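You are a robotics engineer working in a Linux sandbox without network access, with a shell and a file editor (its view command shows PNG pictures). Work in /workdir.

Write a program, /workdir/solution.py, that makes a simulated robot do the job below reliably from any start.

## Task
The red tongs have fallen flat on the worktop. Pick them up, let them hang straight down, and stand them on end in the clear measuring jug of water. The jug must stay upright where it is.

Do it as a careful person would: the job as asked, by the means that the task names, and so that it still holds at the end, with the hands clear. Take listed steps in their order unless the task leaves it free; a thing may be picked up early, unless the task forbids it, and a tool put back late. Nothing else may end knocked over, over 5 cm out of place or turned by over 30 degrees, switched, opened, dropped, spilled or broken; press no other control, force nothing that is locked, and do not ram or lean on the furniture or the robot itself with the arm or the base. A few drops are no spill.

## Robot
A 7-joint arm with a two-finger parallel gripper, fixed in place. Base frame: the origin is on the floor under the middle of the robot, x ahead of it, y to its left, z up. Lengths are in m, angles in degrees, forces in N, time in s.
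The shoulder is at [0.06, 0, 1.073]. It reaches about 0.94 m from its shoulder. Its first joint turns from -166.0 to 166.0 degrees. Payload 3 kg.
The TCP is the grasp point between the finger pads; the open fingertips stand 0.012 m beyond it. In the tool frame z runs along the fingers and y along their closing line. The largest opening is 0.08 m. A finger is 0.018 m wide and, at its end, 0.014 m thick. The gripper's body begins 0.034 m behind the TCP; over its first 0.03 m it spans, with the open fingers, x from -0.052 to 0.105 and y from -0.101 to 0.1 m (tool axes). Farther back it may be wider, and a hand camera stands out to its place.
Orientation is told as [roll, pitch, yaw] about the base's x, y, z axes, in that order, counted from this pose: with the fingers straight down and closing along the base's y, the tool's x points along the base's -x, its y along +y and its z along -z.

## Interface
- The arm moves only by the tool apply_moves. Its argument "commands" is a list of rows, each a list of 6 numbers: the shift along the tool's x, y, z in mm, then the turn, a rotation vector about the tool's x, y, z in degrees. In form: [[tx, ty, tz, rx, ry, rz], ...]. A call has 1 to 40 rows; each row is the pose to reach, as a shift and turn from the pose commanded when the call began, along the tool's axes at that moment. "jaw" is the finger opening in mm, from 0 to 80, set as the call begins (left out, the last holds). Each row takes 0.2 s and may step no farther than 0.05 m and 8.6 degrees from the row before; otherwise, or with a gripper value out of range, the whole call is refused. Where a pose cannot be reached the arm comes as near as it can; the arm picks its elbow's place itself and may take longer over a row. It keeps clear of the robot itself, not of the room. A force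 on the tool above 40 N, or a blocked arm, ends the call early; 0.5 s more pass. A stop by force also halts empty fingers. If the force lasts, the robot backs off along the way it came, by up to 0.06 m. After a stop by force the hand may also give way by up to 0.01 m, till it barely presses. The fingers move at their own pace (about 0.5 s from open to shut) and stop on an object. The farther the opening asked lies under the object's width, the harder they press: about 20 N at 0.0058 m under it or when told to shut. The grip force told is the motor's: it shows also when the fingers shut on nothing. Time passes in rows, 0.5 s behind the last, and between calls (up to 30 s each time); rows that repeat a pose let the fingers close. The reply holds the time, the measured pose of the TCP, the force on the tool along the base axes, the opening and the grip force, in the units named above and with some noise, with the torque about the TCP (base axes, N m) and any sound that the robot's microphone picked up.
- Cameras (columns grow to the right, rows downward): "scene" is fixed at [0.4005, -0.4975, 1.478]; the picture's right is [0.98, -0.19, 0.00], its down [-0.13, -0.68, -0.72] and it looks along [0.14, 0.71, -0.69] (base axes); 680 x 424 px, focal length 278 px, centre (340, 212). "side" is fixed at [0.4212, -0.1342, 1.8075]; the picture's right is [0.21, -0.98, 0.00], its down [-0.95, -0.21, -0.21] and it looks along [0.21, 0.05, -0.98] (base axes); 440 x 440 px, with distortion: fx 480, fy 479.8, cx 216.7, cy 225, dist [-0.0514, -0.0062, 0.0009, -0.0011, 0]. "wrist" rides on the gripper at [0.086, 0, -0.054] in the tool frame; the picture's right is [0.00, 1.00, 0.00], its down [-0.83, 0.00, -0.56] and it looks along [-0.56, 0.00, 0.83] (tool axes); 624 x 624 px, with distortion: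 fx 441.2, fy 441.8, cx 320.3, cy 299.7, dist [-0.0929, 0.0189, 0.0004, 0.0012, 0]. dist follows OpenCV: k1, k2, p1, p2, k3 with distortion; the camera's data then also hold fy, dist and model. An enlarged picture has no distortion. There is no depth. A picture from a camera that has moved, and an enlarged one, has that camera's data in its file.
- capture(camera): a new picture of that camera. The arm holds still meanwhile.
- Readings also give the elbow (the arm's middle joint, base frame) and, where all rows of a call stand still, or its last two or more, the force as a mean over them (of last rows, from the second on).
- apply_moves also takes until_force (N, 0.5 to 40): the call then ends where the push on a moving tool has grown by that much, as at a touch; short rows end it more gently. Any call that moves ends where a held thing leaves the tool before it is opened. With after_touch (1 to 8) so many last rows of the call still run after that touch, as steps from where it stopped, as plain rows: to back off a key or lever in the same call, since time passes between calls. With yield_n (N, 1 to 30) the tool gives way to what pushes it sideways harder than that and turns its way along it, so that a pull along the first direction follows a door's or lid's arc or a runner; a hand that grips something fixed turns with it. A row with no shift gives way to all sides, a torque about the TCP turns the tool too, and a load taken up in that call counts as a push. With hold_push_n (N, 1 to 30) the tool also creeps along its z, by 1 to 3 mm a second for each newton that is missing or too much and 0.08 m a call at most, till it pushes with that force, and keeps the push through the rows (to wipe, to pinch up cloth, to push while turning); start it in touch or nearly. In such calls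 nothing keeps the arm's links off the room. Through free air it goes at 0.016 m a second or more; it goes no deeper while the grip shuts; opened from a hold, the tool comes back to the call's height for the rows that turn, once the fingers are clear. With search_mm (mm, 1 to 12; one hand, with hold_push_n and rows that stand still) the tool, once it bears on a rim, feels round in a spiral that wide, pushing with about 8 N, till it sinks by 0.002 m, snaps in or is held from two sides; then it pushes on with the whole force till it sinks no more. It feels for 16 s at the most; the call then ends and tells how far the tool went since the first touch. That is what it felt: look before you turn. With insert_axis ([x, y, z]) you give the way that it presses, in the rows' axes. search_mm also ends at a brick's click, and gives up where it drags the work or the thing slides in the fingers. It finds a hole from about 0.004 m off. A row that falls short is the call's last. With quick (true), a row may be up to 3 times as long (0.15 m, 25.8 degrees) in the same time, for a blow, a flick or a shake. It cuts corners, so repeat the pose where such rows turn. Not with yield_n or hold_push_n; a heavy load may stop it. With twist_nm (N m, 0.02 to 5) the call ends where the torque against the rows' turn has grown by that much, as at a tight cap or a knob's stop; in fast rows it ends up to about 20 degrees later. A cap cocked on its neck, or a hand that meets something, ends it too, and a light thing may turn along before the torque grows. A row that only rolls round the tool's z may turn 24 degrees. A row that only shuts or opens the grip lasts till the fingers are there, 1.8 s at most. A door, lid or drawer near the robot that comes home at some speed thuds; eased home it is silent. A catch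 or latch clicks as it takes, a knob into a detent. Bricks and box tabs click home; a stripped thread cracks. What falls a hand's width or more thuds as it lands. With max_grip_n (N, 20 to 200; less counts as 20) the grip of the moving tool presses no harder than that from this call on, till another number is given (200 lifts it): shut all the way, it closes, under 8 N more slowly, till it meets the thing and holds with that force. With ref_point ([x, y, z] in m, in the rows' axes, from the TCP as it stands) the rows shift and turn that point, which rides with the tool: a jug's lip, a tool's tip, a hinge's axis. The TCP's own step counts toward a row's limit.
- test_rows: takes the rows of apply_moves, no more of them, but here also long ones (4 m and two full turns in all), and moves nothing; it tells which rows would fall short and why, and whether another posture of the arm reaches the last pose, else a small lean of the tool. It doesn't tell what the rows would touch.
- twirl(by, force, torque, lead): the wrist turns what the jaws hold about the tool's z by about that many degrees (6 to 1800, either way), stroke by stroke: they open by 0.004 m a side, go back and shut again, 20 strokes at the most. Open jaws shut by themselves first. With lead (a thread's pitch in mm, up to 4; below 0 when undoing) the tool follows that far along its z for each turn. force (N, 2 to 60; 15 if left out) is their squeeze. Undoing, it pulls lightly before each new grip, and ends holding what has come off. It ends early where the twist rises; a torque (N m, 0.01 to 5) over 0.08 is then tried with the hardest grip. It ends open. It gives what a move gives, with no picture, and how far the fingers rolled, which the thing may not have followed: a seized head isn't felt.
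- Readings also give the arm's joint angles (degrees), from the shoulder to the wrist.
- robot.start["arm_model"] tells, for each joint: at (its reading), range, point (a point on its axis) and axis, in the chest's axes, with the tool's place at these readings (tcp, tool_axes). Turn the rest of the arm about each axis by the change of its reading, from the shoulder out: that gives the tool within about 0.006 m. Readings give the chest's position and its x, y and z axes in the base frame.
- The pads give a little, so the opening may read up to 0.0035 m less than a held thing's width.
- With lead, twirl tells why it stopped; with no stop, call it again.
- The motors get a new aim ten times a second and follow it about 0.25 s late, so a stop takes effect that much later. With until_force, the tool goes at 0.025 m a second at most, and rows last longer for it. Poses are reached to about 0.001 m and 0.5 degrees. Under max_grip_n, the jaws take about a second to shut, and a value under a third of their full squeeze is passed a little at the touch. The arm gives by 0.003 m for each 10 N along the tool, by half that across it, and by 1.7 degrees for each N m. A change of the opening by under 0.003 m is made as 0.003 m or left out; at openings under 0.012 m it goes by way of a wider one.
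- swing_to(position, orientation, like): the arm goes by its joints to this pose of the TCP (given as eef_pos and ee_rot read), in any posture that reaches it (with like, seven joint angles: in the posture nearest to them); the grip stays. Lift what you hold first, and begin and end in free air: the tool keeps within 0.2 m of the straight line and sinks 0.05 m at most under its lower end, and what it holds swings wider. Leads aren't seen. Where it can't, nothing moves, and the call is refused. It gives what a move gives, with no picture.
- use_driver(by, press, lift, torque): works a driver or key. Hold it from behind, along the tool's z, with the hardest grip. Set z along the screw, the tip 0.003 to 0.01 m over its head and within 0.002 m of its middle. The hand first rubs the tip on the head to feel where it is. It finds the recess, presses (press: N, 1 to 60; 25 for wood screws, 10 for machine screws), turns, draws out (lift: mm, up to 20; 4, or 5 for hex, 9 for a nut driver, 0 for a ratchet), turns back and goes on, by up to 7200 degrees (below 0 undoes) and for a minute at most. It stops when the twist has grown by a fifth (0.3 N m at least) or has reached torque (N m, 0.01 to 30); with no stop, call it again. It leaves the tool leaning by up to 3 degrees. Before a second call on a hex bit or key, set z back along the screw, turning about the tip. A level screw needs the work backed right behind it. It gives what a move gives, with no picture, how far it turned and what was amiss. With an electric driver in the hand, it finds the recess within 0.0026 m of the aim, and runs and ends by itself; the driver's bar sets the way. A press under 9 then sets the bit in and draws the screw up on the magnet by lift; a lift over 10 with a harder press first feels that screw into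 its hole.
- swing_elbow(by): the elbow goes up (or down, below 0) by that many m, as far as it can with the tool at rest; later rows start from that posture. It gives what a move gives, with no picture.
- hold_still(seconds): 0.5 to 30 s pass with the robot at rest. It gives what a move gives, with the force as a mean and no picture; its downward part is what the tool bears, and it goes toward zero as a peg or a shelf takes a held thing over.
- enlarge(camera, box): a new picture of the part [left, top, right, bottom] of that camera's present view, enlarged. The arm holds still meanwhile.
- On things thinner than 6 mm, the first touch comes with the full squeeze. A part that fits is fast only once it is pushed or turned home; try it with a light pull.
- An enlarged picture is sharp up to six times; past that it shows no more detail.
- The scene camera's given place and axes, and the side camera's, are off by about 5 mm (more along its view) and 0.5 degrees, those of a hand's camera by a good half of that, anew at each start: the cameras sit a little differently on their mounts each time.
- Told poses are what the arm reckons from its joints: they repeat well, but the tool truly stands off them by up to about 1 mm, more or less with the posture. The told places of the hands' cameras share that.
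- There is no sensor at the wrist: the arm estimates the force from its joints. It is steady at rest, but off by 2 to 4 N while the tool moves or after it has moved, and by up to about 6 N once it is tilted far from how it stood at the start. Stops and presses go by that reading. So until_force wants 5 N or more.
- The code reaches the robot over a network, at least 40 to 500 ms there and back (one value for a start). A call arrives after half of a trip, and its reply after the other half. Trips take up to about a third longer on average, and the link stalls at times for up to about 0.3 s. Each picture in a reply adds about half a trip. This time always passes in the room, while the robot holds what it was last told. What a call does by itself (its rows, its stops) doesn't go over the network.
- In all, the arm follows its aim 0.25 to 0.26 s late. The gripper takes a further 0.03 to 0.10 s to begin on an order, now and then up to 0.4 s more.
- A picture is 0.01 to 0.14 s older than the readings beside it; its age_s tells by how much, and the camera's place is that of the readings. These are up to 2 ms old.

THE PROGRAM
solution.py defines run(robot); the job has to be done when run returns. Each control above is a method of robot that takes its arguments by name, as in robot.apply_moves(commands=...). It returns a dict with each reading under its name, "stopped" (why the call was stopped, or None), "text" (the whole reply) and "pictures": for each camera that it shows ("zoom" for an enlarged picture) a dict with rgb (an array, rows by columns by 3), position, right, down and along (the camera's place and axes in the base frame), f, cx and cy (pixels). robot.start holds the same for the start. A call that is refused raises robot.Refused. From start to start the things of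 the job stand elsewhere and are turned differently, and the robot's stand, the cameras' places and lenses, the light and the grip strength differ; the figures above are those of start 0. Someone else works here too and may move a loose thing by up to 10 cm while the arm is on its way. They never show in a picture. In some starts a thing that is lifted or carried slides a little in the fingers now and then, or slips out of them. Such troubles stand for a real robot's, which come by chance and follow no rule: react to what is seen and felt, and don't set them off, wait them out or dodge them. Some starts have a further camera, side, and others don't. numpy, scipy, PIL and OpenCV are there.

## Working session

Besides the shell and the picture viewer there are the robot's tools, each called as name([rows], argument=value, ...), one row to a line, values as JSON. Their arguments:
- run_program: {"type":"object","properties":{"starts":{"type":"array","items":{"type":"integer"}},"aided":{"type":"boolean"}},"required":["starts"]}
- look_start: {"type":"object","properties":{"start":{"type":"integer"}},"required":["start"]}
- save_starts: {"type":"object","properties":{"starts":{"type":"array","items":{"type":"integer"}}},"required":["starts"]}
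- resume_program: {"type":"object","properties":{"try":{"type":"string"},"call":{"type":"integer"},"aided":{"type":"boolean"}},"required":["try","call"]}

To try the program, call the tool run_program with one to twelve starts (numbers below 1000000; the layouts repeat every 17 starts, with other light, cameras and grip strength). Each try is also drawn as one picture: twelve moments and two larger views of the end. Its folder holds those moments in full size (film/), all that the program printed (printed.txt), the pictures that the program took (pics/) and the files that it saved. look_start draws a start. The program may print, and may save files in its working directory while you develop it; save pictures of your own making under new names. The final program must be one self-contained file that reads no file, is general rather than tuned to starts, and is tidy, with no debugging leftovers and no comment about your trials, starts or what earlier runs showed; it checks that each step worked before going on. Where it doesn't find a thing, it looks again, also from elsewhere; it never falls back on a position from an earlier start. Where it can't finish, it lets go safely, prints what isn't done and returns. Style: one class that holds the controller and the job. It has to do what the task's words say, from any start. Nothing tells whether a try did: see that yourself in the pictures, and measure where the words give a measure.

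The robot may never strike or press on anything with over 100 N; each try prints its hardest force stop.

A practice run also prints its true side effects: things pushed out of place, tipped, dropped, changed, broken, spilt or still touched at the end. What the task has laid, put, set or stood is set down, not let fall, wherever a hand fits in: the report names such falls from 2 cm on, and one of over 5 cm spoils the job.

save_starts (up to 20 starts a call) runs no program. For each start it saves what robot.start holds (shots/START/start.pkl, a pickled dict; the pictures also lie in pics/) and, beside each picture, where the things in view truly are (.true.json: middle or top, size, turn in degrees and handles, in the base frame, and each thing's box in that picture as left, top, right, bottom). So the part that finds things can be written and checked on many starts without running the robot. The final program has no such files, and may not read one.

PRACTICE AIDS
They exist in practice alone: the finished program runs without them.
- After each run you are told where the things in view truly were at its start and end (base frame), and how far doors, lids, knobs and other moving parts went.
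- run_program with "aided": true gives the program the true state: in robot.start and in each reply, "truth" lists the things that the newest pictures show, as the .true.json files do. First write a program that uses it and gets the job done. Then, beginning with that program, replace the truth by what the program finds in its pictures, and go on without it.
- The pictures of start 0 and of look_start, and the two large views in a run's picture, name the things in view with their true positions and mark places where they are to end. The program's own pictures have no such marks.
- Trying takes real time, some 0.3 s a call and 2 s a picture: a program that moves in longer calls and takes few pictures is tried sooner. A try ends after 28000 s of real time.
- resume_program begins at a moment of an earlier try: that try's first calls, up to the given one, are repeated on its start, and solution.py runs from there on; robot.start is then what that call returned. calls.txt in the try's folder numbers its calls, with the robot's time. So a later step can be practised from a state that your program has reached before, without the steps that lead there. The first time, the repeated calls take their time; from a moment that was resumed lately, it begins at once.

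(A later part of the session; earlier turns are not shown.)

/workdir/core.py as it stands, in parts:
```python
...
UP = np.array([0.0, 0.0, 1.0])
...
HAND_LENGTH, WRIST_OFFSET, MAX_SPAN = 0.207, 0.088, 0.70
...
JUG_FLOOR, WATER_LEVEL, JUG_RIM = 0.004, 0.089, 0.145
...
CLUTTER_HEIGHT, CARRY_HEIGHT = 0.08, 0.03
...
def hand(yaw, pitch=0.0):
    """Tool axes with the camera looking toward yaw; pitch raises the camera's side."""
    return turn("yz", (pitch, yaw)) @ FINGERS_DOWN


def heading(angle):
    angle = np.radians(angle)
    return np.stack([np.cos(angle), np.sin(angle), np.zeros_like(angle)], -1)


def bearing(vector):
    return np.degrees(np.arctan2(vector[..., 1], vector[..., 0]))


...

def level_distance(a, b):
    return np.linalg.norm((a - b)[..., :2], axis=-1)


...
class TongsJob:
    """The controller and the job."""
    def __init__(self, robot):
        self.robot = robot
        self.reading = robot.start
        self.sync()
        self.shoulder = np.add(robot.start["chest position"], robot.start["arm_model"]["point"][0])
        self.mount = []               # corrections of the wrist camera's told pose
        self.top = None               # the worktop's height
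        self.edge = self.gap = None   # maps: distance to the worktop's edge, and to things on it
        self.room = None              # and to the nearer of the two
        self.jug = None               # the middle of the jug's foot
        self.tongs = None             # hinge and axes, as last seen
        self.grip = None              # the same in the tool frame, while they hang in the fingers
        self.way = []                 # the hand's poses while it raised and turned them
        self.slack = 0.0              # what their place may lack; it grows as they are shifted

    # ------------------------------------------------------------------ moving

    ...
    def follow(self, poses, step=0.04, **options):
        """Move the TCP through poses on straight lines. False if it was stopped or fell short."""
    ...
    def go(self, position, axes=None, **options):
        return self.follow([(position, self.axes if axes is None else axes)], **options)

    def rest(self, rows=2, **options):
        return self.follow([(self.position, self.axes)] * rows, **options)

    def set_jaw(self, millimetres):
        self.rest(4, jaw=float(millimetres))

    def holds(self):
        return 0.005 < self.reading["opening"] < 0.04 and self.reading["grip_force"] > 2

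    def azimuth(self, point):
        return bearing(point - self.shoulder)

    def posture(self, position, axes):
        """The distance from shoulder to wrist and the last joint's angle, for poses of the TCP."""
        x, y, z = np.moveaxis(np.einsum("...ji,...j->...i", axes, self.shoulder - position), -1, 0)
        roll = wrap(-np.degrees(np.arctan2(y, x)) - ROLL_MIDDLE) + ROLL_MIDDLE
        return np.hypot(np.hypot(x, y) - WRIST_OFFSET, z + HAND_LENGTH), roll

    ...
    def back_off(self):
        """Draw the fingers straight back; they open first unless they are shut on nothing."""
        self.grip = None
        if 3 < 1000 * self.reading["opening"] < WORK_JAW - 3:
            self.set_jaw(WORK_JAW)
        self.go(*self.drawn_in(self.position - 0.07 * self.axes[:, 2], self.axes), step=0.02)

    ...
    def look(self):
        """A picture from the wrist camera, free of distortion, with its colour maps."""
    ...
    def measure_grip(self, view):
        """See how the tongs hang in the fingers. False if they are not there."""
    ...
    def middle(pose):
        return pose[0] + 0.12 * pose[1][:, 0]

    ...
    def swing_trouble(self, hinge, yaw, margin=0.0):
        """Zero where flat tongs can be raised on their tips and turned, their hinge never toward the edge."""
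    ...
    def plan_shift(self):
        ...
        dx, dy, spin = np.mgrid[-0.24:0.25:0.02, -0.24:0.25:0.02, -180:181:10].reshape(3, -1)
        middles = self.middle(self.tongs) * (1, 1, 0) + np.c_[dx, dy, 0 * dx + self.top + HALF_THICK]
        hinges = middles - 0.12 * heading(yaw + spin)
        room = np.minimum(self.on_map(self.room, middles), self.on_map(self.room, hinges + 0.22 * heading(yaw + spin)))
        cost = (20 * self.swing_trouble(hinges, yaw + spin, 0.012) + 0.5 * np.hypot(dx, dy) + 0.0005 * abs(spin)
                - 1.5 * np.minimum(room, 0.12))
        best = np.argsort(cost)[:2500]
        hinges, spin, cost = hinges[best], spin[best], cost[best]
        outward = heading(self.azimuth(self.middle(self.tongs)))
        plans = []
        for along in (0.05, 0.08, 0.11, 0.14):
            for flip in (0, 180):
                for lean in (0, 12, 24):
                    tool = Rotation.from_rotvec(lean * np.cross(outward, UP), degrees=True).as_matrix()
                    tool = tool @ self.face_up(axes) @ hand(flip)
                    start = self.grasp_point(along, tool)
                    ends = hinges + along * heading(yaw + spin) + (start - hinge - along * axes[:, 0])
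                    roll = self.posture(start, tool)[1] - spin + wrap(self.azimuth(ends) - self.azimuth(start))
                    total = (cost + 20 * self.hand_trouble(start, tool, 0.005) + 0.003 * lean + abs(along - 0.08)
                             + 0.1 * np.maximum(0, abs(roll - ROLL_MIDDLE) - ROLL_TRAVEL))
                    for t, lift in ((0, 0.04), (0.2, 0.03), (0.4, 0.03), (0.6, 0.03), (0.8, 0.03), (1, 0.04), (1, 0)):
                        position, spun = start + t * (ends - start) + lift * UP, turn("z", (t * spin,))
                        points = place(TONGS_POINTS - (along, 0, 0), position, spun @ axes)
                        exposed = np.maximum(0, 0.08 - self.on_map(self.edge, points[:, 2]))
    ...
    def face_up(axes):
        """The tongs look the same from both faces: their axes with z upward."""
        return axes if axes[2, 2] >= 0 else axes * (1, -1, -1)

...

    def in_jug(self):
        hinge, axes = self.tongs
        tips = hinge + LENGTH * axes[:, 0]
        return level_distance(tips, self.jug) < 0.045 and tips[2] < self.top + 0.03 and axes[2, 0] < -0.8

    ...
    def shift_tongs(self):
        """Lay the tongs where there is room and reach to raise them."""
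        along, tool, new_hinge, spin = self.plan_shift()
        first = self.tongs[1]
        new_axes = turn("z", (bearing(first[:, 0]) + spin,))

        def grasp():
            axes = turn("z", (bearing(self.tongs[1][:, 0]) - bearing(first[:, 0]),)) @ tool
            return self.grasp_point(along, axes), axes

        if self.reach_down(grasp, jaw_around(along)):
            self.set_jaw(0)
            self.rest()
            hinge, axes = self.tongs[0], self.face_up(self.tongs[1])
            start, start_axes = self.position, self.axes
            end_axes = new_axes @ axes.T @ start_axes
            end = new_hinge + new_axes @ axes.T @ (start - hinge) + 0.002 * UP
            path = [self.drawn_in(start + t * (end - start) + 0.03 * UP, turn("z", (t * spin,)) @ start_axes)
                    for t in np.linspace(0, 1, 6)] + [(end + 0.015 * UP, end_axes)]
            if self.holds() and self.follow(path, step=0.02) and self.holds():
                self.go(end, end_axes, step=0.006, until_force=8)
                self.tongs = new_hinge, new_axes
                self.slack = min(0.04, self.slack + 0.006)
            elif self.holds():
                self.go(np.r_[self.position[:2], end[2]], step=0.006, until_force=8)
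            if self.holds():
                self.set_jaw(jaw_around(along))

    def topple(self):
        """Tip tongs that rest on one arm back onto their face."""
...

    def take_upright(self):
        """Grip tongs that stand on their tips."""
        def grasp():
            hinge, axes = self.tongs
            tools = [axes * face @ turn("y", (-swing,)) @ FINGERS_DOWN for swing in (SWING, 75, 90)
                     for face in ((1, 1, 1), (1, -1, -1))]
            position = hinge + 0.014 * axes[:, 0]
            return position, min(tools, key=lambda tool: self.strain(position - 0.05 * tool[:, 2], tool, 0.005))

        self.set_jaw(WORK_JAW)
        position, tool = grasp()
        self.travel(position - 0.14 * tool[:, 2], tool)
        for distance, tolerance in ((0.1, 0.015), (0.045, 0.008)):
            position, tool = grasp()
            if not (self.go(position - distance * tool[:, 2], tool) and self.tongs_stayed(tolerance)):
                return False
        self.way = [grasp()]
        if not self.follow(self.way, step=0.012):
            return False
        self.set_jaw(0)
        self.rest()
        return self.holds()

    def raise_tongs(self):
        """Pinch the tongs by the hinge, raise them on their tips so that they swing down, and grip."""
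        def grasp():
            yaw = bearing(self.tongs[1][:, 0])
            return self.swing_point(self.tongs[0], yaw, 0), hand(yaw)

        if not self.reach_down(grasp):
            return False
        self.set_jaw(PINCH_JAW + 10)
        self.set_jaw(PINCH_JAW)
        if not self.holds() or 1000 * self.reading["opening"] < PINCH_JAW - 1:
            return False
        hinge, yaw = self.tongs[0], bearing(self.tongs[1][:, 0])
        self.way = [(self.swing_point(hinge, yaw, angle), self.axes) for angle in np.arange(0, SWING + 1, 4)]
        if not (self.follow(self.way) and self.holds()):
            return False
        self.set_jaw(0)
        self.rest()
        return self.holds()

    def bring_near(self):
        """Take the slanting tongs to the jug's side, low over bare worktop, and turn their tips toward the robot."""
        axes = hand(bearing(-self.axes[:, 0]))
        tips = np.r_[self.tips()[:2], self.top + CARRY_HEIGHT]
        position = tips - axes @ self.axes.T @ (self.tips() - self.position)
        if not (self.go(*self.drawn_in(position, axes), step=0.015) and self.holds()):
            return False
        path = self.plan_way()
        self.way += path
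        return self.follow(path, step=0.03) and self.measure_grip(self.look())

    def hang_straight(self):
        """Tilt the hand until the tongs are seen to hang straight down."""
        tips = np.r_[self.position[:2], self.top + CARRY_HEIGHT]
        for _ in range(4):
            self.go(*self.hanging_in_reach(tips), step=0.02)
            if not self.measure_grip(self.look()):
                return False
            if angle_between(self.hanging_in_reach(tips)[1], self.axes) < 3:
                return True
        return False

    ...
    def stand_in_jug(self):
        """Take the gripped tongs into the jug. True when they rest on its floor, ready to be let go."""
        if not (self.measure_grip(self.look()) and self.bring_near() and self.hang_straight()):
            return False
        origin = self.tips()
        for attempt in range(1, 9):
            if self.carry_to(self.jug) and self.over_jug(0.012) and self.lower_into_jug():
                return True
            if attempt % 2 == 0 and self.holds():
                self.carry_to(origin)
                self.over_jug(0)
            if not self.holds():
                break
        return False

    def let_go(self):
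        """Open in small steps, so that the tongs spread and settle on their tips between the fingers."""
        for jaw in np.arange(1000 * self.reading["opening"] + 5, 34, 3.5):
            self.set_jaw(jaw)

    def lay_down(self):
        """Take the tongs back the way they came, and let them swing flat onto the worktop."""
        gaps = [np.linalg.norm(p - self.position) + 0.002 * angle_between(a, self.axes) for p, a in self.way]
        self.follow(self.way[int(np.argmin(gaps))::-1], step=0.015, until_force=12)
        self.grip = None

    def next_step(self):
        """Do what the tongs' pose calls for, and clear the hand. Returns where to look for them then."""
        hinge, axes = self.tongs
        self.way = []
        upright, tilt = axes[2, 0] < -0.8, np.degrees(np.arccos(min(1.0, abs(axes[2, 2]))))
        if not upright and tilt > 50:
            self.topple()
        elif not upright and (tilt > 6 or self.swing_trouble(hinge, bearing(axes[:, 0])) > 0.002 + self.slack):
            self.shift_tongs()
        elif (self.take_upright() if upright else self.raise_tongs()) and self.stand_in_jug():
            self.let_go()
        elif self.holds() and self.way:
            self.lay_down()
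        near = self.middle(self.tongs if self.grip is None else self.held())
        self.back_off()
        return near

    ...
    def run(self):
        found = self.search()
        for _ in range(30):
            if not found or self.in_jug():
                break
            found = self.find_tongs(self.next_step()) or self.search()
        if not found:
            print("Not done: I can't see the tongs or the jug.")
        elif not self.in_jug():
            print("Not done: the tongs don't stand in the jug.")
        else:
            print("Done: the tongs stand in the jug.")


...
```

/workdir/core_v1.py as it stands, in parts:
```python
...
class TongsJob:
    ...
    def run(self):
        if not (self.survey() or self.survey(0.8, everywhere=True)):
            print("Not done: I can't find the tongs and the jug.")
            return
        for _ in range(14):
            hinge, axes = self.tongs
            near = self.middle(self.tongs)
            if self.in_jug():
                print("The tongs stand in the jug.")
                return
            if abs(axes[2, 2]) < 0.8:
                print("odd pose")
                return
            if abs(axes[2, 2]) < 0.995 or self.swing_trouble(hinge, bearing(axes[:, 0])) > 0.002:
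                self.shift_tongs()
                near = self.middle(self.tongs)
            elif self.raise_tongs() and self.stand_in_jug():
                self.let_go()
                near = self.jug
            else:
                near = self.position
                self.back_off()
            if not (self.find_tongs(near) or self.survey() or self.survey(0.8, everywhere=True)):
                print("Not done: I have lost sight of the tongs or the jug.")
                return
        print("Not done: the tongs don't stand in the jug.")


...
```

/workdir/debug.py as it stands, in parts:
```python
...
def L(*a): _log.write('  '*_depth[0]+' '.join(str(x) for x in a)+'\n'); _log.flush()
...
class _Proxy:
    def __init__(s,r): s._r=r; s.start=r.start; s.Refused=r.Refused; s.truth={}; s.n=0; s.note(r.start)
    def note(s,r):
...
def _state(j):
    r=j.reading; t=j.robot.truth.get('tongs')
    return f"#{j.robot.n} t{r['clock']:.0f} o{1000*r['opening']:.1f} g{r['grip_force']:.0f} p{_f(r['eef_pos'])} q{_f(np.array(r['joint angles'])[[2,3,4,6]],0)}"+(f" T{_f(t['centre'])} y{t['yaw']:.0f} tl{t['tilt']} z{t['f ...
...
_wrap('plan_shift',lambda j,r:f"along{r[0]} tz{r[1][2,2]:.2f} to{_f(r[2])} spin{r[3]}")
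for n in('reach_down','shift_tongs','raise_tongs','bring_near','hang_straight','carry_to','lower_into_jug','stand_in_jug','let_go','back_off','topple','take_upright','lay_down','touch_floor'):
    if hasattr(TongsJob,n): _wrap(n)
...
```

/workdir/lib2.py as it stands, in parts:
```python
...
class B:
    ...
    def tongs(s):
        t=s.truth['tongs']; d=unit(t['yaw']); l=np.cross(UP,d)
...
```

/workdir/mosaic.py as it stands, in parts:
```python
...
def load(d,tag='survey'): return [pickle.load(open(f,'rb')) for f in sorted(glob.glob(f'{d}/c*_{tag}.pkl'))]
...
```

```bash
cd /workdir; ls runs/028_start147 | head; sed -n 104,109p runs/028_start147/calls.txt | cut -c1-200; python - <<'E'
import pickle,glob
for s in sorted(glob.glob('shots/*/start.pkl'))[:20]:
    d=pickle.load(open(s,'rb')); print(s,d['chest position'],d['arm_model']['point'][0])
E
```

```text
calls.txt
film
film.png
log.txt
pics
printed.txt
solution.py
views.pkl
104 168.2 s apply_moves
105 168.3 s capture
106 169.9 s apply_moves
107 171.3 s apply_moves
108 173.2 s apply_moves
109 174.4 s apply_moves
shots/0/start.pkl [-0.0001, -0.0001, 1.0729] [0.06, 0.0, 0.0]
shots/1/start.pkl [0.0001, -0.0001, 1.073] [0.06, 0.0, 0.0]
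shots/10/start.pkl [0.0, 0.0001, 1.0732] [0.06, 0.0, 0.0]
shots/11/start.pkl [0.0003, 0.0, 1.073] [0.06, 0.0, 0.0]
shots/12/start.pkl [0.0001, -0.0001, 1.073] [0.06, 0.0, 0.0]
shots/13/start.pkl [-0.0001, 0.0, 1.0729] [0.06, 0.0, 0.0]
shots/14/start.pkl [0.0, -0.0001, 1.073] [0.06, 0.0, 0.0]
shots/15/start.pkl [0.0001, -0.0001, 1.073] [0.06, 0.0, 0.0]
shots/16/start.pkl [0.0, 0.0001, 1.0731] [0.06, 0.0, 0.0]
shots/2/start.pkl [-0.0001, -0.0001, 1.0731] [0.06, 0.0, 0.0]
shots/3/start.pkl [0.0001, -0.0002, 1.0729] [0.06, 0.0, 0.0]
shots/4/start.pkl [-0.0001, 0.0001, 1.073] [0.06, 0.0, 0.0]
shots/5/start.pkl [-0.0, 0.0, 1.073] [0.06, 0.0, 0.0]
shots/6/start.pkl [0.0001, -0.0001, 1.0732] [0.06, 0.0, 0.0]
shots/7/start.pkl [0.0001, 0.0002, 1.0729] [0.06, 0.0, 0.0]
shots/8/start.pkl [0.0001, -0.0001, 1.073] [0.06, 0.0, 0.0]
shots/9/start.pkl [0.0001, 0.0001, 1.0731] [0.06, 0.0, 0.0]
```

```bash
cd /workdir; python - <<'E'
s=open('debug.py').read()
s=s.replace("s.start=r.start;","s.start={'arm_model':{'point':[[0.06,0,0]]},'chest position':[0,0,1.073],**r.start};")
open('debug.py','w').write(s)
E
cat core.py debug.py > solution.py
```

```text
(no output)
```

resume_program(try="028_start147", call=108, aided=true)

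```text
start 147: the program ran to its end; ended at 801 s after 413 calls; force stops 0; side effects: none; picture: runs/030_start147/film.png
truly, at the start (base frame, m): tongs middle [0.665, 0.122, 0.915], turned 135.0 degrees; measuring jug middle [0.62, -0.183, 0.972], turned 42.0 degrees; kitchen scale tare button middle [0.658, -0.481, 0.919], slid to -0.0 (shut 0.0, open 0.002); kitchen scale middle [0.74, -0.42, 0.909], turned -86.0 degrees
truly, at the end (base frame, m): tongs middle [0.6, -0.175, 1.039], turned 63.0 degrees; measuring jug middle [0.62, -0.183, 0.972], turned 42.0 degrees
truly, parts that move: kitchen scale tare button slides from 0 (shut) to 2 (open) mm: -0 at the start, -0 to -0 on the way, -0 at the end; right middle cupboard door turns from 0 (shut) to 108 (open) degrees: 0 at the start, 0 to 0 on the way, 0 at the end; top pan unit pan drawer slides from 0 (shut) to 475 (open) mm: 0 at the start, 0 to 0 on the way, 0 at the end
Done: the tongs stand in the jug.
```

```bash
cd /workdir; python sm.py 030; grep -v '^ *fit' runs/030_start147/log.txt | grep -v 'jug?' | grep -v tongs_stayed| cut -c1-230 | head -70
```

```text
147 surveyT toppl#40 shift#69 !!STOP94(left) raiseF#94 raiseT#122 !!STOP126(left) bring_nF#126 standF#126 !!STOP152(left) raiseF#152 raiseT#180 !!STOP184(left) bring_nF#184 standF#184 shift#210 !!STOP236(left) raiseF#236 raiseT#265 !!STOP272(left) measureF#274 hang_stF#274 standF#274 shift#300 !!STOP326(left) raiseF#326 !!STOP353(left) raiseF#353 raiseT#381 standT#400 | hang ['0.1'] tl 0 seen 0
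  find_tongs True h[0.6643 0.3090 0.9125] e1[0.25 -0.96 0.12] e3z0.07 yaw-75.5 #32 t215 o80.0 g0 p[0.637 0.086 1.287] q[-15 115 -6 -176] T[0.696 0.188 0.937] y-75 tl90 z0.9
survey True top0.8998596867128348 jug[ 0.6095311  -0.19193877  0.89985969] #32 t215 o80.0 g0 p[0.637 0.086 1.287] q[-15 115 -6 -176] T[0.696 0.188 0.937] y-75 tl90 z0.9
  reach_down True  #39 t237 o76.0 g0 p[0.692 0.197 0.942] q[-19 99 12 86] T[0.696 0.188 0.937] y-75 tl90 z0.9
topple None  #40 t240 o76.0 g0 p[0.629 0.181 0.942] q[-20 115 9 88] T[0.643 0.175 0.915] y-83 tl180 z0.9
back_off None  #41 t242 o76.0 g0 p[0.629 0.181 1.012] q[-21 112 6 90] T[0.643 0.175 0.915] y-83 tl180 z0.9
find_tongs True h[0.6416 0.3033 0.9145] e1[0.13 -0.99 0.01] e3z1.00 yaw-82.6 #50 t257 o76.0 g0 p[0.637 0.082 1.288] q[-15 114 -6 -176] T[0.643 0.175 0.915] y-83 tl180 z0.9
  plan_shift  along0.08 tz-1.00 to[0.712 0.078 0.915] spin-160.0 #50 t257 o76.0 g0 p[0.637 0.082 1.288] q[-15 114 -6 -176] T[0.643 0.175 0.915] y-83 tl180 z0.9
  reach_down True  #63 t280 o62.0 g0 p[0.650 0.222 0.917] q[1 106 -1 -77] T[0.643 0.175 0.915] y-83 tl180 z0.9
shift_tongs None  #69 t293 o61.7 g0 p[0.675 0.150 0.917] q[-23 108 14 67] T[0.665 0.197 0.915] y120 tl180 z0.9
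back_off None  #70 t295 o61.7 g0 p[0.675 0.150 0.988] q[-25 105 10 69] T[0.665 0.197 0.915] y120 tl180 z0.9
find_tongs True h[0.7160 0.0795 0.9136] e1[-0.50 0.87 0.02] e3z1.00 yaw119.9 #78 t308 o61.7 g0 p[0.550 0.240 1.289] q[-3 121 -2 -179] T[0.665 0.197 0.915] y120 tl180 z0.9
  reach_down True  #91 t328 o55.7 g0 p[0.704 0.096 0.924] q[0 103 -1 -111] T[0.665 0.197 0.915] y120 tl180 z0.9
  pinch #93 t332 o19.9 g9 p[0.705 0.096 0.925] q[0 103 -0 -111] T[0.660 0.195 0.915] y122 tl180 z0.9
  !!STOP 94 apply_moves stopped in row 10: the held thing left the tool; the commanded pose is now the measured on [0.686 0.131 1.053] F [0.5 -0.1 0.5] o 0.0177 None
raise_tongs False  #94 t334 o17.7 g0 p[0.686 0.131 1.053] q[2 99 -1 -107] T[0.667 0.192 0.915] y119 tl180 z0.9
back_off None  #96 t337 o55.7 g0 p[0.685 0.131 1.123] q[2 91 -1 -108] T[0.667 0.192 0.915] y119 tl180 z0.9
find_tongs True h[0.7169 0.0735 0.9139] e1[-0.49 0.87 0.02] e3z1.00 yaw119.3 #104 t346 o55.7 g0 p[0.546 0.240 1.288] q[-2 122 -1 -180] T[0.667 0.192 0.915] y119 tl180 z0.9
  reach_down True  #117 t367 o55.7 g0 p[0.706 0.089 0.925] q[-1 103 0 -112] T[0.667 0.192 0.915] y119 tl180 z0.9
  pinch #119 t370 o19.7 g10 p[0.706 0.089 0.925] q[-1 103 0 -112] T[0.662 0.189 0.915] y121 tl180 z0.9
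raise_tongs True  #122 t376 o15.9 g27 p[0.650 0.190 1.122] q[4 96 -1 -101] T[0.622 0.242 1.025] y131 tl120 z0.9
  measure_grip True a60.6 s13.2 off-2.3 y-0.4 side-0.0 tips[0.591 0.298 0.909] tilt29.4 #124 t377 o15.9 g27 p[0.650 0.190 1.122] q[4 97 -1 -101] T[0.622 0.242 1.025] y131 tl120 z0.9
    !!STOP 126 apply_moves stopped in row 3: the held thing left the tool; the commanded pose is now the measured one [0.668 0.160 1.143] F [0.4 -0.7 0.7] o 0.0 None
  bring_near False  #126 t380 o0.0 g22 p[0.668 0.160 1.143] q[4 92 -1 -113] T[0.694 0.173 0.931] y130 tl173 z0.9
stand_in_jug False  #126 t380 o0.0 g22 p[0.668 0.160 1.143] q[4 92 -1 -113] T[0.694 0.173 0.931] y130 tl173 z0.9
back_off None  #127 t381 o0.0 g21 p[0.667 0.160 1.213] q[4 81 -1 -113] T[0.696 0.171 0.915] y130 tl180 z0.9
find_tongs True h[0.7687 0.0650 0.9129] e1[-0.65 0.76 0.01] e3z1.00 yaw130.5 #136 t391 o56.4 g0 p[0.524 0.252 1.288] q[-1 124 -1 -180] T[0.696 0.171 0.915] y130 tl180 z0.9
  reach_down True  #149 t412 o56.4 g0 p[0.754 0.080 0.926] q[2 90 -2 -123] T[0.696 0.171 0.915] y130 tl180 z0.9
  pinch #151 t416 o19.8 g9 p[0.754 0.080 0.926] q[2 90 -2 -123] T[0.692 0.168 0.915] y133 tl180 z0.9
  !!STOP 152 apply_moves stopped in row 5: the held thing left the tool; the commanded pose is now the measured one [0.750 0.086 0.982] F [-0.4 -0.1 0.8] o 0.0179 None
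raise_tongs False  #152 t417 o17.9 g0 p[0.750 0.086 0.982] q[3 89 -2 -122] T[0.695 0.170 0.915] y130 tl180 z0.9
back_off None  #154 t420 o55.9 g0 p[0.749 0.086 1.052] q[4 83 -2 -122] T[0.695 0.170 0.915] y130 tl180 z0.9
find_tongs True h[0.7676 0.0642 0.9138] e1[-0.65 0.76 0.01] e3z1.00 yaw130.5 #162 t429 o55.9 g0 p[0.582 0.222 1.288] q[-2 117 -1 -180] T[0.695 0.170 0.915] y130 tl180 z0.9
  reach_down True  #175 t450 o55.9 g0 p[0.753 0.077 0.924] q[0 90 -1 -123] T[0.695 0.170 0.915] y130 tl180 z0.9
  pinch #177 t454 o19.7 g12 p[0.753 0.077 0.924] q[0 90 -1 -123] T[0.691 0.167 0.915] y132 tl180 z0.9
raise_tongs True  #180 t461 o16.1 g28 p[0.680 0.166 1.122] q[5 91 -1 -114] T[0.643 0.212 1.025] y142 tl120 z0.9
  measure_grip True a61.0 s13.3 off-2.7 y-0.2 side-0.1 tips[0.601 0.259 0.908] tilt29.0 #182 t462 o16.1 g28 p[0.680 0.166 1.122] q[5 91 -1 -114] T[0.643 0.212 1.025] y142 tl120 z0.9
    !!STOP 184 apply_moves stopped in row 15: the held thing left the tool; the commanded pose is now the measured on [0.725 0.049 1.144] F [0.6 -0.5 0.4] o 0.0 None
  bring_near False  #184 t466 o0.0 g21 p[0.725 0.049 1.144] q[5 80 -2 -160] T[0.758 0.075 0.916] y163 tl180 z0.9
stand_in_jug False  #184 t466 o0.0 g21 p[0.725 0.049 1.144] q[5 80 -2 -160] T[0.758 0.075 0.916] y163 tl180 z0.9
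back_off None  #185 t468 o0.0 g21 p[0.725 0.049 1.213] q[5 67 -2 -160] T[0.758 0.075 0.915] y163 tl180 z0.9
find_tongs True h[0.8754 0.0237 0.9157] e1[-0.96 0.30 -0.00] e3z1.00 yaw162.8 #193 t476 o56.4 g0 p[0.578 0.138 1.288] q[6 123 4 -183] T[0.758 0.075 0.915] y163 tl180 z0.9
  plan_shift  along0.08 tz-1.00 to[0.836 -0.033 0.915] spin-20.0 #193 t476 o56.4 g0 p[0.578 0.138 1.288] q[6 123 4 -183] T[0.758 0.075 0.915] y163 tl180 z0.9
  reach_down True  #205 t497 o62.4 g0 p[0.799 0.047 0.916] q[4 76 -4 -157] T[0.758 0.075 0.915] y163 tl180 z0.9
shift_tongs None  #210 t505 o62.0 g0 p[0.773 0.016 0.916] q[1 86 -1 -141] T[0.743 0.056 0.915] y143 tl180 z0.9
back_off None  #211 t506 o62.0 g0 p[0.772 0.015 0.987] q[2 83 -1 -141] T[0.743 0.056 0.915] y143 tl180 z0.9
find_tongs True h[0.8363 -0.0325 0.9162] e1[-0.80 0.60 -0.00] e3z1.00 yaw142.8 #220 t516 o62.0 g0 p[0.648 0.127 1.289] q[-15 112 -5 -177] T[0.743 0.056 0.915] y143 tl180 z0.9
  reach_down True  #233 t537 o56.0 g0 p[0.822 -0.024 0.925] q[1 66 -1 -144] T[0.743 0.056 0.915] y143 tl180 z0.9
  pinch #235 t540 o19.8 g12 p[0.822 -0.024 0.925] q[1 66 -1 -144] T[0.740 0.053 0.915] y144 tl180 z0.9
  !!STOP 236 apply_moves stopped in row 5: the held thing left the tool; the commanded pose is now the measured one [0.815 -0.018 0.985] F [0.6 -1.0 0.4] o 0.0181 None
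raise_tongs False  #236 t542 o18.1 g0 p[0.815 -0.018 0.985] q[1 66 -1 -143] T[0.737 0.057 0.915] y143 tl180 z0.9
back_off None  #238 t545 o56.2 g0 p[0.815 -0.018 1.055] q[2 58 -2 -143] T[0.737 0.057 0.915] y143 tl180 z0.9
find_tongs True h[0.8307 -0.0308 0.9158] e1[-0.80 0.60 -0.00] e3z1.00 yaw143.1 #247 t556 o56.2 g0 p[0.650 0.128 1.288] q[-14 111 -4 -177] T[0.737 0.057 0.915] y143 tl180 z0.9
  reach_down True  #260 t576 o56.2 g0 p[0.816 -0.020 0.925] q[2 69 -1 -144] T[0.737 0.057 0.915] y143 tl180 z0.9
  pinch #262 t580 o19.7 g11 p[0.816 -0.021 0.925] q[2 69 -1 -144] T[0.735 0.053 0.915] y145 tl180 z0.9
raise_tongs True  #265 t587 o16.1 g28 p[0.725 0.048 1.123] q[5 84 -2 -138] T[0.679 0.085 1.025] y154 tl120 z0.9
  measure_grip True a60.7 s12.3 off-1.6 y-0.3 side0.3 tips[0.626 0.120 0.907] tilt29.3 #267 t587 o16.1 g28 p[0.725 0.048 1.123] q[5 84 -2 -138] T[0.679 0.085 1.025] y154 tl120 z0.9
    measure_grip True a60.7 s12.7 off-1.2 y-0.5 side0.4 tips[0.610 0.057 0.930] tilt29.3 #271 t594 o15.9 g27 p[0.730 0.035 1.145] q[8 79 -3 -164] T[0.672 0.048 1.047] y-179 tl120 z0.921
  bring_near True  #271 t594 o15.9 g27 p[0.730 0.035 1.145] q[8 79 -3 -164] T[0.672 0.048 1.047] y-179 tl120 z0.921
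    !!STOP 272 apply_moves stopped in row 4: the held thing left the tool; the commanded pose is now the measured one [0.730 0.035 1.169] F [0.8 -0.5 0.8] o 0.0 None
    measure_grip False a60.7 s12.7 off-1.2 y-0.5 side0.4 tips[0.693 0.038 0.925] tilt8.3 #274 t596 o0.0 g22 p[0.730 0.035 1.169] q[9 101 -1 -178] T[0.791 0.046 0.915] y171 tl180 z0.9
  hang_straight False  #274 t596 o0.0 g22 p[0.730 0.035 1.169] q[9 101 -1 -178] T[0.791 0.046 0.915] y171 tl180 z0.9
stand_in_jug False  #274 t596 o0.0 g22 p[0.730 0.035 1.169] q[9 101 -1 -178] T[0.791 0.046 0.915] y171 tl180 z0.9
back_off None  #275 t598 o0.0 g22 p[0.705 0.033 1.234] q[9 98 0 -178] T[0.791 0.046 0.915] y171 tl180 z0.9
find_tongs True h[0.9154 0.0133 0.9157] e1[-0.99 0.15 0.00] e3z1.00 yaw171.4 #283 t605 o55.9 g0 p[0.621 0.122 1.288] q[10 116 4 -183] T[0.791 0.046 0.915] y171 tl180 z0.9
  plan_shift  along0.11 tz-1.00 to[0.836 -0.059 0.915] spin-40.0 #283 t605 o55.9 g0 p[0.621 0.122 1.288] q[10 116 4 -183] T[0.791 0.046 0.915] y171 tl180 z0.9
  reach_down True  #295 t626 o68.9 g0 p[0.808 0.029 0.916] q[7 73 -6 -166] T[0.791 0.046 0.915] y171 tl180 z0.9
shift_tongs None  #300 t636 o68.6 g0 p[0.763 0.023 0.916] q[2 88 -1 -129] T[0.761 0.048 0.915] y132 tl180 z0.9
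back_off None  #301 t638 o68.6 g0 p[0.763 0.023 0.987] q[3 86 -2 -129] T[0.761 0.048 0.915] y132 tl180 z0.9
find_tongs True h[0.8360 -0.0562 0.9151] e1[-0.67 0.74 0.01] e3z1.00 yaw132.3 #310 t648 o68.6 g0 p[0.665 0.124 1.288] q[-14 108 -2 -179] T[0.761 0.048 0.915] y132 tl180 z0.9
  reach_down True  #323 t668 o55.5 g0 p[0.824 -0.041 0.925] q[2 66 -1 -135] T[0.761 0.048 0.915] y132 tl180 z0.9
```

```bash
cd /workdir; python - <<'E'
s=open('core.py').read()
def rep(a,b):
    global s
    assert s.count(a)==1,(s.count(a),a)
    s=s.replace(a,b)
rep('''        self.slack = 0.0              # what their place may lack; it grows as they are shifted
''','''        self.slack = 0.0              # what their place may lack; it grows as they are shifted
        self.set_down = False         # they were let go resting on the jug's floor
''')
rep('''def level_distance(a, b):''','''def leaning(azimuth, angle):
    """The turn that leans an upright thing at this azimuth toward the robot."""
    return Rotation.from_rotvec(angle * np.cross(heading(azimuth), UP), degrees=True).as_matrix()


def level_distance(a, b):''')
rep('''        outward = heading(self.azimuth(self.middle(self.tongs)))
''','')
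rep('''                    tool = Rotation.from_rotvec(lean * np.cross(outward, UP), degrees=True).as_matrix()
                    tool = tool @ self.face_up(axes) @ hand(flip)
''','''                    tool = leaning(self.azimuth(self.middle(self.tongs)), lean) @ self.face_up(axes) @ hand(flip)
''')
rep('''        self.set_jaw(0)
        self.rest()
        return self.holds()

    def raise_tongs(self):''','''        return self.grip_firmly()

    def lift_clear(self):
        """Lift upright tongs to over the rim's height; they lean in where the reach ends."""
        tips, path = self.tips(), []
        for lift in np.linspace(0, JUG_RIM + CARRY_HEIGHT, 10)[1:]:
            for lean in range(40):
                spun = leaning(self.azimuth(tips), lean)
                pose = tips + lift * UP + spun @ (self.position - tips), spun @ self.axes
                if self.posture(*pose)[0] < MAX_SPAN + 0.004:
                    break
            path.append(pose)
        self.way += path
        return self.follow(path, step=0.02) and self.holds()

    def set_down_again(self):
        """Lift tongs that fell into the jug off its floor, and set them down by touch."""
        start = self.position
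        if self.go(start + 0.025 * UP, step=0.01) and self.holds():
            self.go(start - 0.002 * UP, step=0.002, until_force=5)
        return self.holds() and self.position[2] < start[2] + 0.012

    def raise_tongs(self):''')
rep('''        if not (self.follow(self.way) and self.holds()):
            return False
        self.set_jaw(0)
        self.rest()
        return self.holds()
''','''        return self.follow(self.way) and self.holds() and self.grip_firmly()
''')
rep('''    def take_upright(self):''','''    def grip_firmly(self):
        """Shut the fingers on upright tongs. True if these are felt and seen in them."""
        self.set_jaw(0)
        self.rest()
        return self.measure_grip(self.look())

    def take_upright(self):''')
rep('''        if not (self.measure_grip(self.look()) and self.bring_near() and self.hang_straight()):''','''        if not (self.bring_near() and self.hang_straight()):''')
rep('''        tips = np.r_[self.tips()[:2], self.top + CARRY_HEIGHT]
        position = tips - axes''','''        tips = np.r_[self.tips()[:2], self.carry_level()]
        position = tips - axes''')
rep('''        tips = np.r_[self.position[:2], self.top + CARRY_HEIGHT]
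        for _ in range(4):''','''        tips = np.r_[self.position[:2], self.carry_level()]
        for _ in range(4):''')
rep('''    def in_jug(self):''','''    def carry_level(self):
        return max(self.tips()[2], self.top + CARRY_HEIGHT)

    def in_jug(self):''')
rep('''        if not upright and tilt > 50:
            self.topple()
        elif not upright and (tilt > 6 or self.swing_trouble(hinge, bearing(axes[:, 0])) > 0.002 + self.slack):
            self.shift_tongs()
        elif (self.take_upright() if upright else self.raise_tongs()) and self.stand_in_jug():
            self.let_go()
''','''        if self.in_jug():
            self.set_down = self.take_upright() and self.set_down_again()
        elif upright:
            self.set_down = self.take_upright() and self.lift_clear() and self.stand_in_jug()
        elif tilt > 50:
            self.topple()
        elif tilt > 6 or self.swing_trouble(hinge, bearing(axes[:, 0])) > 0.002 + self.slack:
            self.shift_tongs()
        else:
            self.set_down = self.raise_tongs() and self.stand_in_jug()
        if self.set_down:
            self.let_go()
''')
rep('''        self.way = []
        upright''','''        self.way, self.set_down = [], False
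        upright''')
rep('''            if not found or self.in_jug():''','''            if not found or self.in_jug() and self.set_down:''')
rep('''        else:
            print("Done''','''        elif not self.set_down:
            print("Not done: the tongs fell into the jug and weren't set down again.")
        else:
            print("Done''')
open('core.py','w').write(s)
d=open('debug.py').read()
d=d.replace("'lay_down','touch_floor')","'lay_down','lift_clear','set_down_again')")
open('debug.py','w').write(d)
E
cat > drop.py <<'E'

# ---- forced drops (development only)
import os
SCEN=int.from_bytes(os.urandom(2),'big')%len(SCENS); SCEN=SCENS[SCEN]; L('SCEN',SCEN)
_done=[False]
def _drop(j):
    _done[0]=True; L('DROP',SCEN,_state(j)); j.rest(3,jaw=34.0); j.rest(4,jaw=0.0)
_oj=TongsJob.over_jug
def _oj2(j,tol):
    r=_oj(j,tol)
    if not _done[0] and ((SCEN=='in' and tol==0.025) or (SCEN=='above' and tol==0.012)): _drop(j); return False
    return r
TongsJob.over_jug=_oj2
_ct=TongsJob.carry_to
def _ct2(j,p):
    if not _done[0] and SCEN in('rim','out'):
        d=(j.tips()-p)*(1,1,0); d/=np.linalg.norm(d)
        if _ct(j,p+d*{'rim':0.052,'out':0.085}[SCEN]): _drop(j)
        return False
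    if not _done[0] and SCEN=='stand':
        j.go(j.position-0.032*UP,step=0.002,until_force=5); _done[0]=True; j.let_go(); j.back_off(); j.set_jaw(0); return False
    if not _done[0] and SCEN=='lay':
        _done[0]=True; j.lay_down(); j.back_off(); j.set_jaw(0); return False
    return _ct(j,p)
TongsJob.carry_to=_ct2
E
# first: is a fall into the jug reported at all?
(cat core.py debug.py; echo "SCENS=['in']"; cat drop.py; echo "TongsJob.take_upright=lambda j:True; TongsJob.set_down_again=lambda j:True; TongsJob.let_go=lambda j:None") > solution.py
```

```text
(no output)
```

run_program(starts=[148], aided=true)

```text
start 148: the program ran to its end; ended at 191 s after 128 calls; force stops 0; side effects: none; picture: runs/031_start148/film.png
truly, at the start (base frame, m): tongs middle [0.663, 0.109, 0.915], turned 117.0 degrees
truly, at the end (base frame, m): tongs middle [0.807, -0.216, 1.039], turned -95.0 degrees; measuring jug middle [0.802, -0.211, 0.972], turned -141.0 degrees
truly, parts that move: right middle cupboard door turns from 0 (shut) to 108 (open) degrees: 0 at the start, 0 to 0 on the way, 0 at the end; kitchen scale tare button slides from 0 (shut) to 2 (open) mm: -0 at the start, -0 to -0 on the way, -0 at the end
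Done: the tongs stand in the jug.
```

```bash
cd /workdir; grep -v '^ *fit' runs/031_start148/log.txt | grep -v 'jug?' | grep -v tongs_stayed| cut -c1-230 | tail -22; cat runs/031_start148/printed.txt; sed -n 90,130p runs/031_start148/calls.txt
```

```text
back_off None  #70 t109 o62.3 g0 p[0.789 0.091 0.987] q[0 74 0 65] T[0.753 0.121 0.915] y123 tl0 z0.9
find_tongs True h[0.8352 0.0228 0.9135] e1[-0.55 0.84 0.01] e3z1.00 yaw123.1 #78 t122 o62.3 g0 p[0.663 0.208 1.288] q[7 104 1 -180] T[0.753 0.121 0.915] y123 tl0 z0.9
  reach_down True  #91 t142 o55.5 g0 p[0.824 0.039 0.926] q[2 65 -2 -119] T[0.753 0.121 0.915] y123 tl0 z0.9
  pinch #93 t146 o21.7 g11 p[0.824 0.039 0.926] q[2 65 -2 -119] T[0.754 0.122 0.915] y122 tl0 z0.9
  measure_grip True a61.1 s13.6 off-2.5 y1.3 side-0.5 tips[0.696 0.237 0.908] tilt28.9 #98 t153 o16.7 g21 p[0.761 0.135 1.123] q[5 67 -2 -111] T[0.727 0.181 1.026] y112 tl61 z0.9
raise_tongs True  #98 t153 o16.7 g21 p[0.761 0.135 1.123] q[5 67 -2 -111] T[0.727 0.181 1.026] y112 tl61 z0.9
    measure_grip True a61.2 s14.0 off-2.3 y1.4 side-0.5 tips[0.676 0.014 0.930] tilt28.8 #102 t159 o16.3 g20 p[0.792 -0.018 1.145] q[9 53 -5 -164] T[0.737 -0.005 1.047] y153 tl61 z0.92
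  bring_near True  #102 t159 o16.3 g20 p[0.792 -0.018 1.145] q[9 53 -5 -164] T[0.737 -0.005 1.047] y153 tl61 z0.92
    measure_grip True a61.7 s13.9 off-2.3 y1.3 side-0.5 tips[0.794 -0.019 0.930] tilt0.4 #105 t162 o16.3 g20 p[0.794 -0.017 1.176] q[10 91 -7 -173] T[0.790 -0.020 1.063] y90 tl90 z0.926
  hang_straight True  #105 t162 o16.3 g20 p[0.794 -0.017 1.176] q[10 91 -7 -173] T[0.790 -0.020 1.063] y90 tl90 z0.926
  carry_to True  #106 t166 o16.3 g21 p[0.804 -0.198 1.321] q[6 55 -6 -175] T[0.805 -0.202 1.208] y45 tl93 z1.071
    measure_grip True a61.6 s13.8 off-2.6 y0.8 side-0.6 tips[0.813 -0.201 1.075] tilt2.9 #108 t167 o16.3 g21 p[0.804 -0.198 1.321] q[6 55 -6 -175] T[0.805 -0.202 1.208] y45 tl93 z1.071
  over_jug True [0.814 -0.202 0.900] #108 t167 o16.3 g21 p[0.804 -0.198 1.321] q[6 55 -6 -175] T[0.805 -0.202 1.208] y45 tl93 z1.071
      measure_grip True a61.6 s14.0 off-2.5 y0.7 side-0.5 tips[0.814 -0.202 1.020] tilt0.1 #111 t171 o16.3 g21 p[0.816 -0.202 1.266] q[3 58 -4 -176] T[0.811 -0.204 1.153] y79 tl89 z1.017
    over_jug True [0.814 -0.202 0.900] #111 t171 o16.3 g21 p[0.816 -0.202 1.266] q[3 58 -4 -176] T[0.811 -0.204 1.153] y79 tl89 z1.017
    DROP in #111 t171 o16.3 g21 p[0.816 -0.202 1.266] q[3 58 -4 -176] T[0.811 -0.204 1.153] y79 tl89 z1.017
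  lower_into_jug False  #113 t174 o0.0 g16 p[0.816 -0.202 1.266] q[3 58 -4 -176] T[0.808 -0.214 1.039] y-100 tl90 z0.904
stand_in_jug False  #113 t174 o0.0 g16 p[0.816 -0.202 1.266] q[3 58 -4 -176] T[0.808 -0.214 1.039] y-100 tl90 z0.904
back_off None  #114 t176 o0.0 g16 p[0.784 -0.191 1.328] q[3 56 -4 -176] T[0.807 -0.216 1.039] y-92 tl90 z0.904
find_tongs True h[0.8114 -0.2023 1.1652] e1[-0.00 0.00 -1.00] e3z-0.00 yaw103.5 #121 t182 o55.9 g0 p[0.700 -0.285 1.289] q[-1 90 0 -180] T[0.807 -0.216 1.039] y-95 tl90 z0.904
back_off None  #122 t186 o55.9 g0 p[0.663 -0.269 1.346] q[-1 90 0 -180] T[0.807 -0.216 1.039] y-95 tl90 z0.904
find_tongs True h[0.8113 -0.2026 1.1652] e1[-0.00 0.00 -1.00] e3z0.00 yaw106.4 #128 t190 o55.9 g0 p[0.754 -0.073 1.288] q[7 91 -1 -180] T[0.807 -0.216 1.039] y-95 tl90 z0.904
Done: the tongs stand in the jug.
90 141.5 s capture
91 142.5 s apply_moves
92 144.1 s apply_moves
93 145.6 s apply_moves
94 149.4 s apply_moves
95 151.2 s apply_moves
96 152.2 s apply_moves
97 153.0 s apply_moves
98 153.1 s capture
99 154.4 s apply_moves
100 158.3 s apply_moves
101 159.4 s apply_moves
102 159.4 s capture
103 161.3 s apply_moves
104 162.1 s apply_moves
105 162.2 s capture
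106 166.3 s apply_moves
107 167.1 s apply_moves
108 167.2 s capture
109 170.3 s apply_moves
110 171.1 s apply_moves
111 171.2 s capture
112 172.9 s apply_moves
113 174.5 s apply_moves
114 175.8 s apply_moves
115 177.6 s apply_moves
116 179.0 s apply_moves
117 179.8 s apply_moves
118 179.9 s capture
119 181.8 s apply_moves
120 182.5 s apply_moves
121 182.8 s capture
122 186.0 s apply_moves
123 187.0 s apply_moves
124 187.8 s apply_moves
125 187.9 s capture
126 189.8 s apply_moves
127 190.5 s apply_moves
128 190.6 s capture
```

```bash
cd /workdir; python - <<'E'
s=open('core.py').read()
def rep(a,b):
    global s
    assert s.count(a)==1,(s.count(a),a)
    s=s.replace(a,b)
rep('''        self.set_down = False         # they were let go resting on the jug's floor
''','')
a=s.index('    def set_down_again'); b=s.index('    def raise_tongs')
s=s[:a]+s[b:]
a=s.index('        self.way, self.set_down = [], False'); b=s.index('        near = self.middle(self.tongs if')
s=s[:a]+'''        self.way = []
        upright, tilt = axes[2, 0] < -0.8, np.degrees(np.arccos(min(1.0, abs(axes[2, 2]))))
        if not upright and tilt > 50:
            self.topple()
        elif not upright and (tilt > 6 or self.swing_trouble(hinge, bearing(axes[:, 0])) > 0.002 + self.slack):
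            self.shift_tongs()
        elif (self.take_upright() if upright else self.raise_tongs()) and self.stand_in_jug():
            self.let_go()
        elif self.holds() and self.way:
            self.lay_down()
'''+s[b:]
rep('''            if not found or self.in_jug() and self.set_down:''','''            if not found or self.in_jug():''')
rep('''        elif not self.set_down:
            print("Not done: the tongs fell into the jug and weren't set down again.")
''','')
rep('''        return self.grip_firmly()

    def lift_clear''','''        return self.grip_firmly() and self.lift_clear()

    def lift_clear''')
rep('''"""Grip tongs that stand on their tips."""''','''"""Pick up tongs that stand on their tips."""''')
open('core.py','w').write(s)
d=open('debug.py').read()
d=d.replace(",'set_down_again')",")")
open('debug.py','w').write(d)
E
(cat core.py debug.py; echo "SCENS=['above','rim','rim','out','stand','lay']"; cat drop.py) > solution.py
```

```text
(no output)
```

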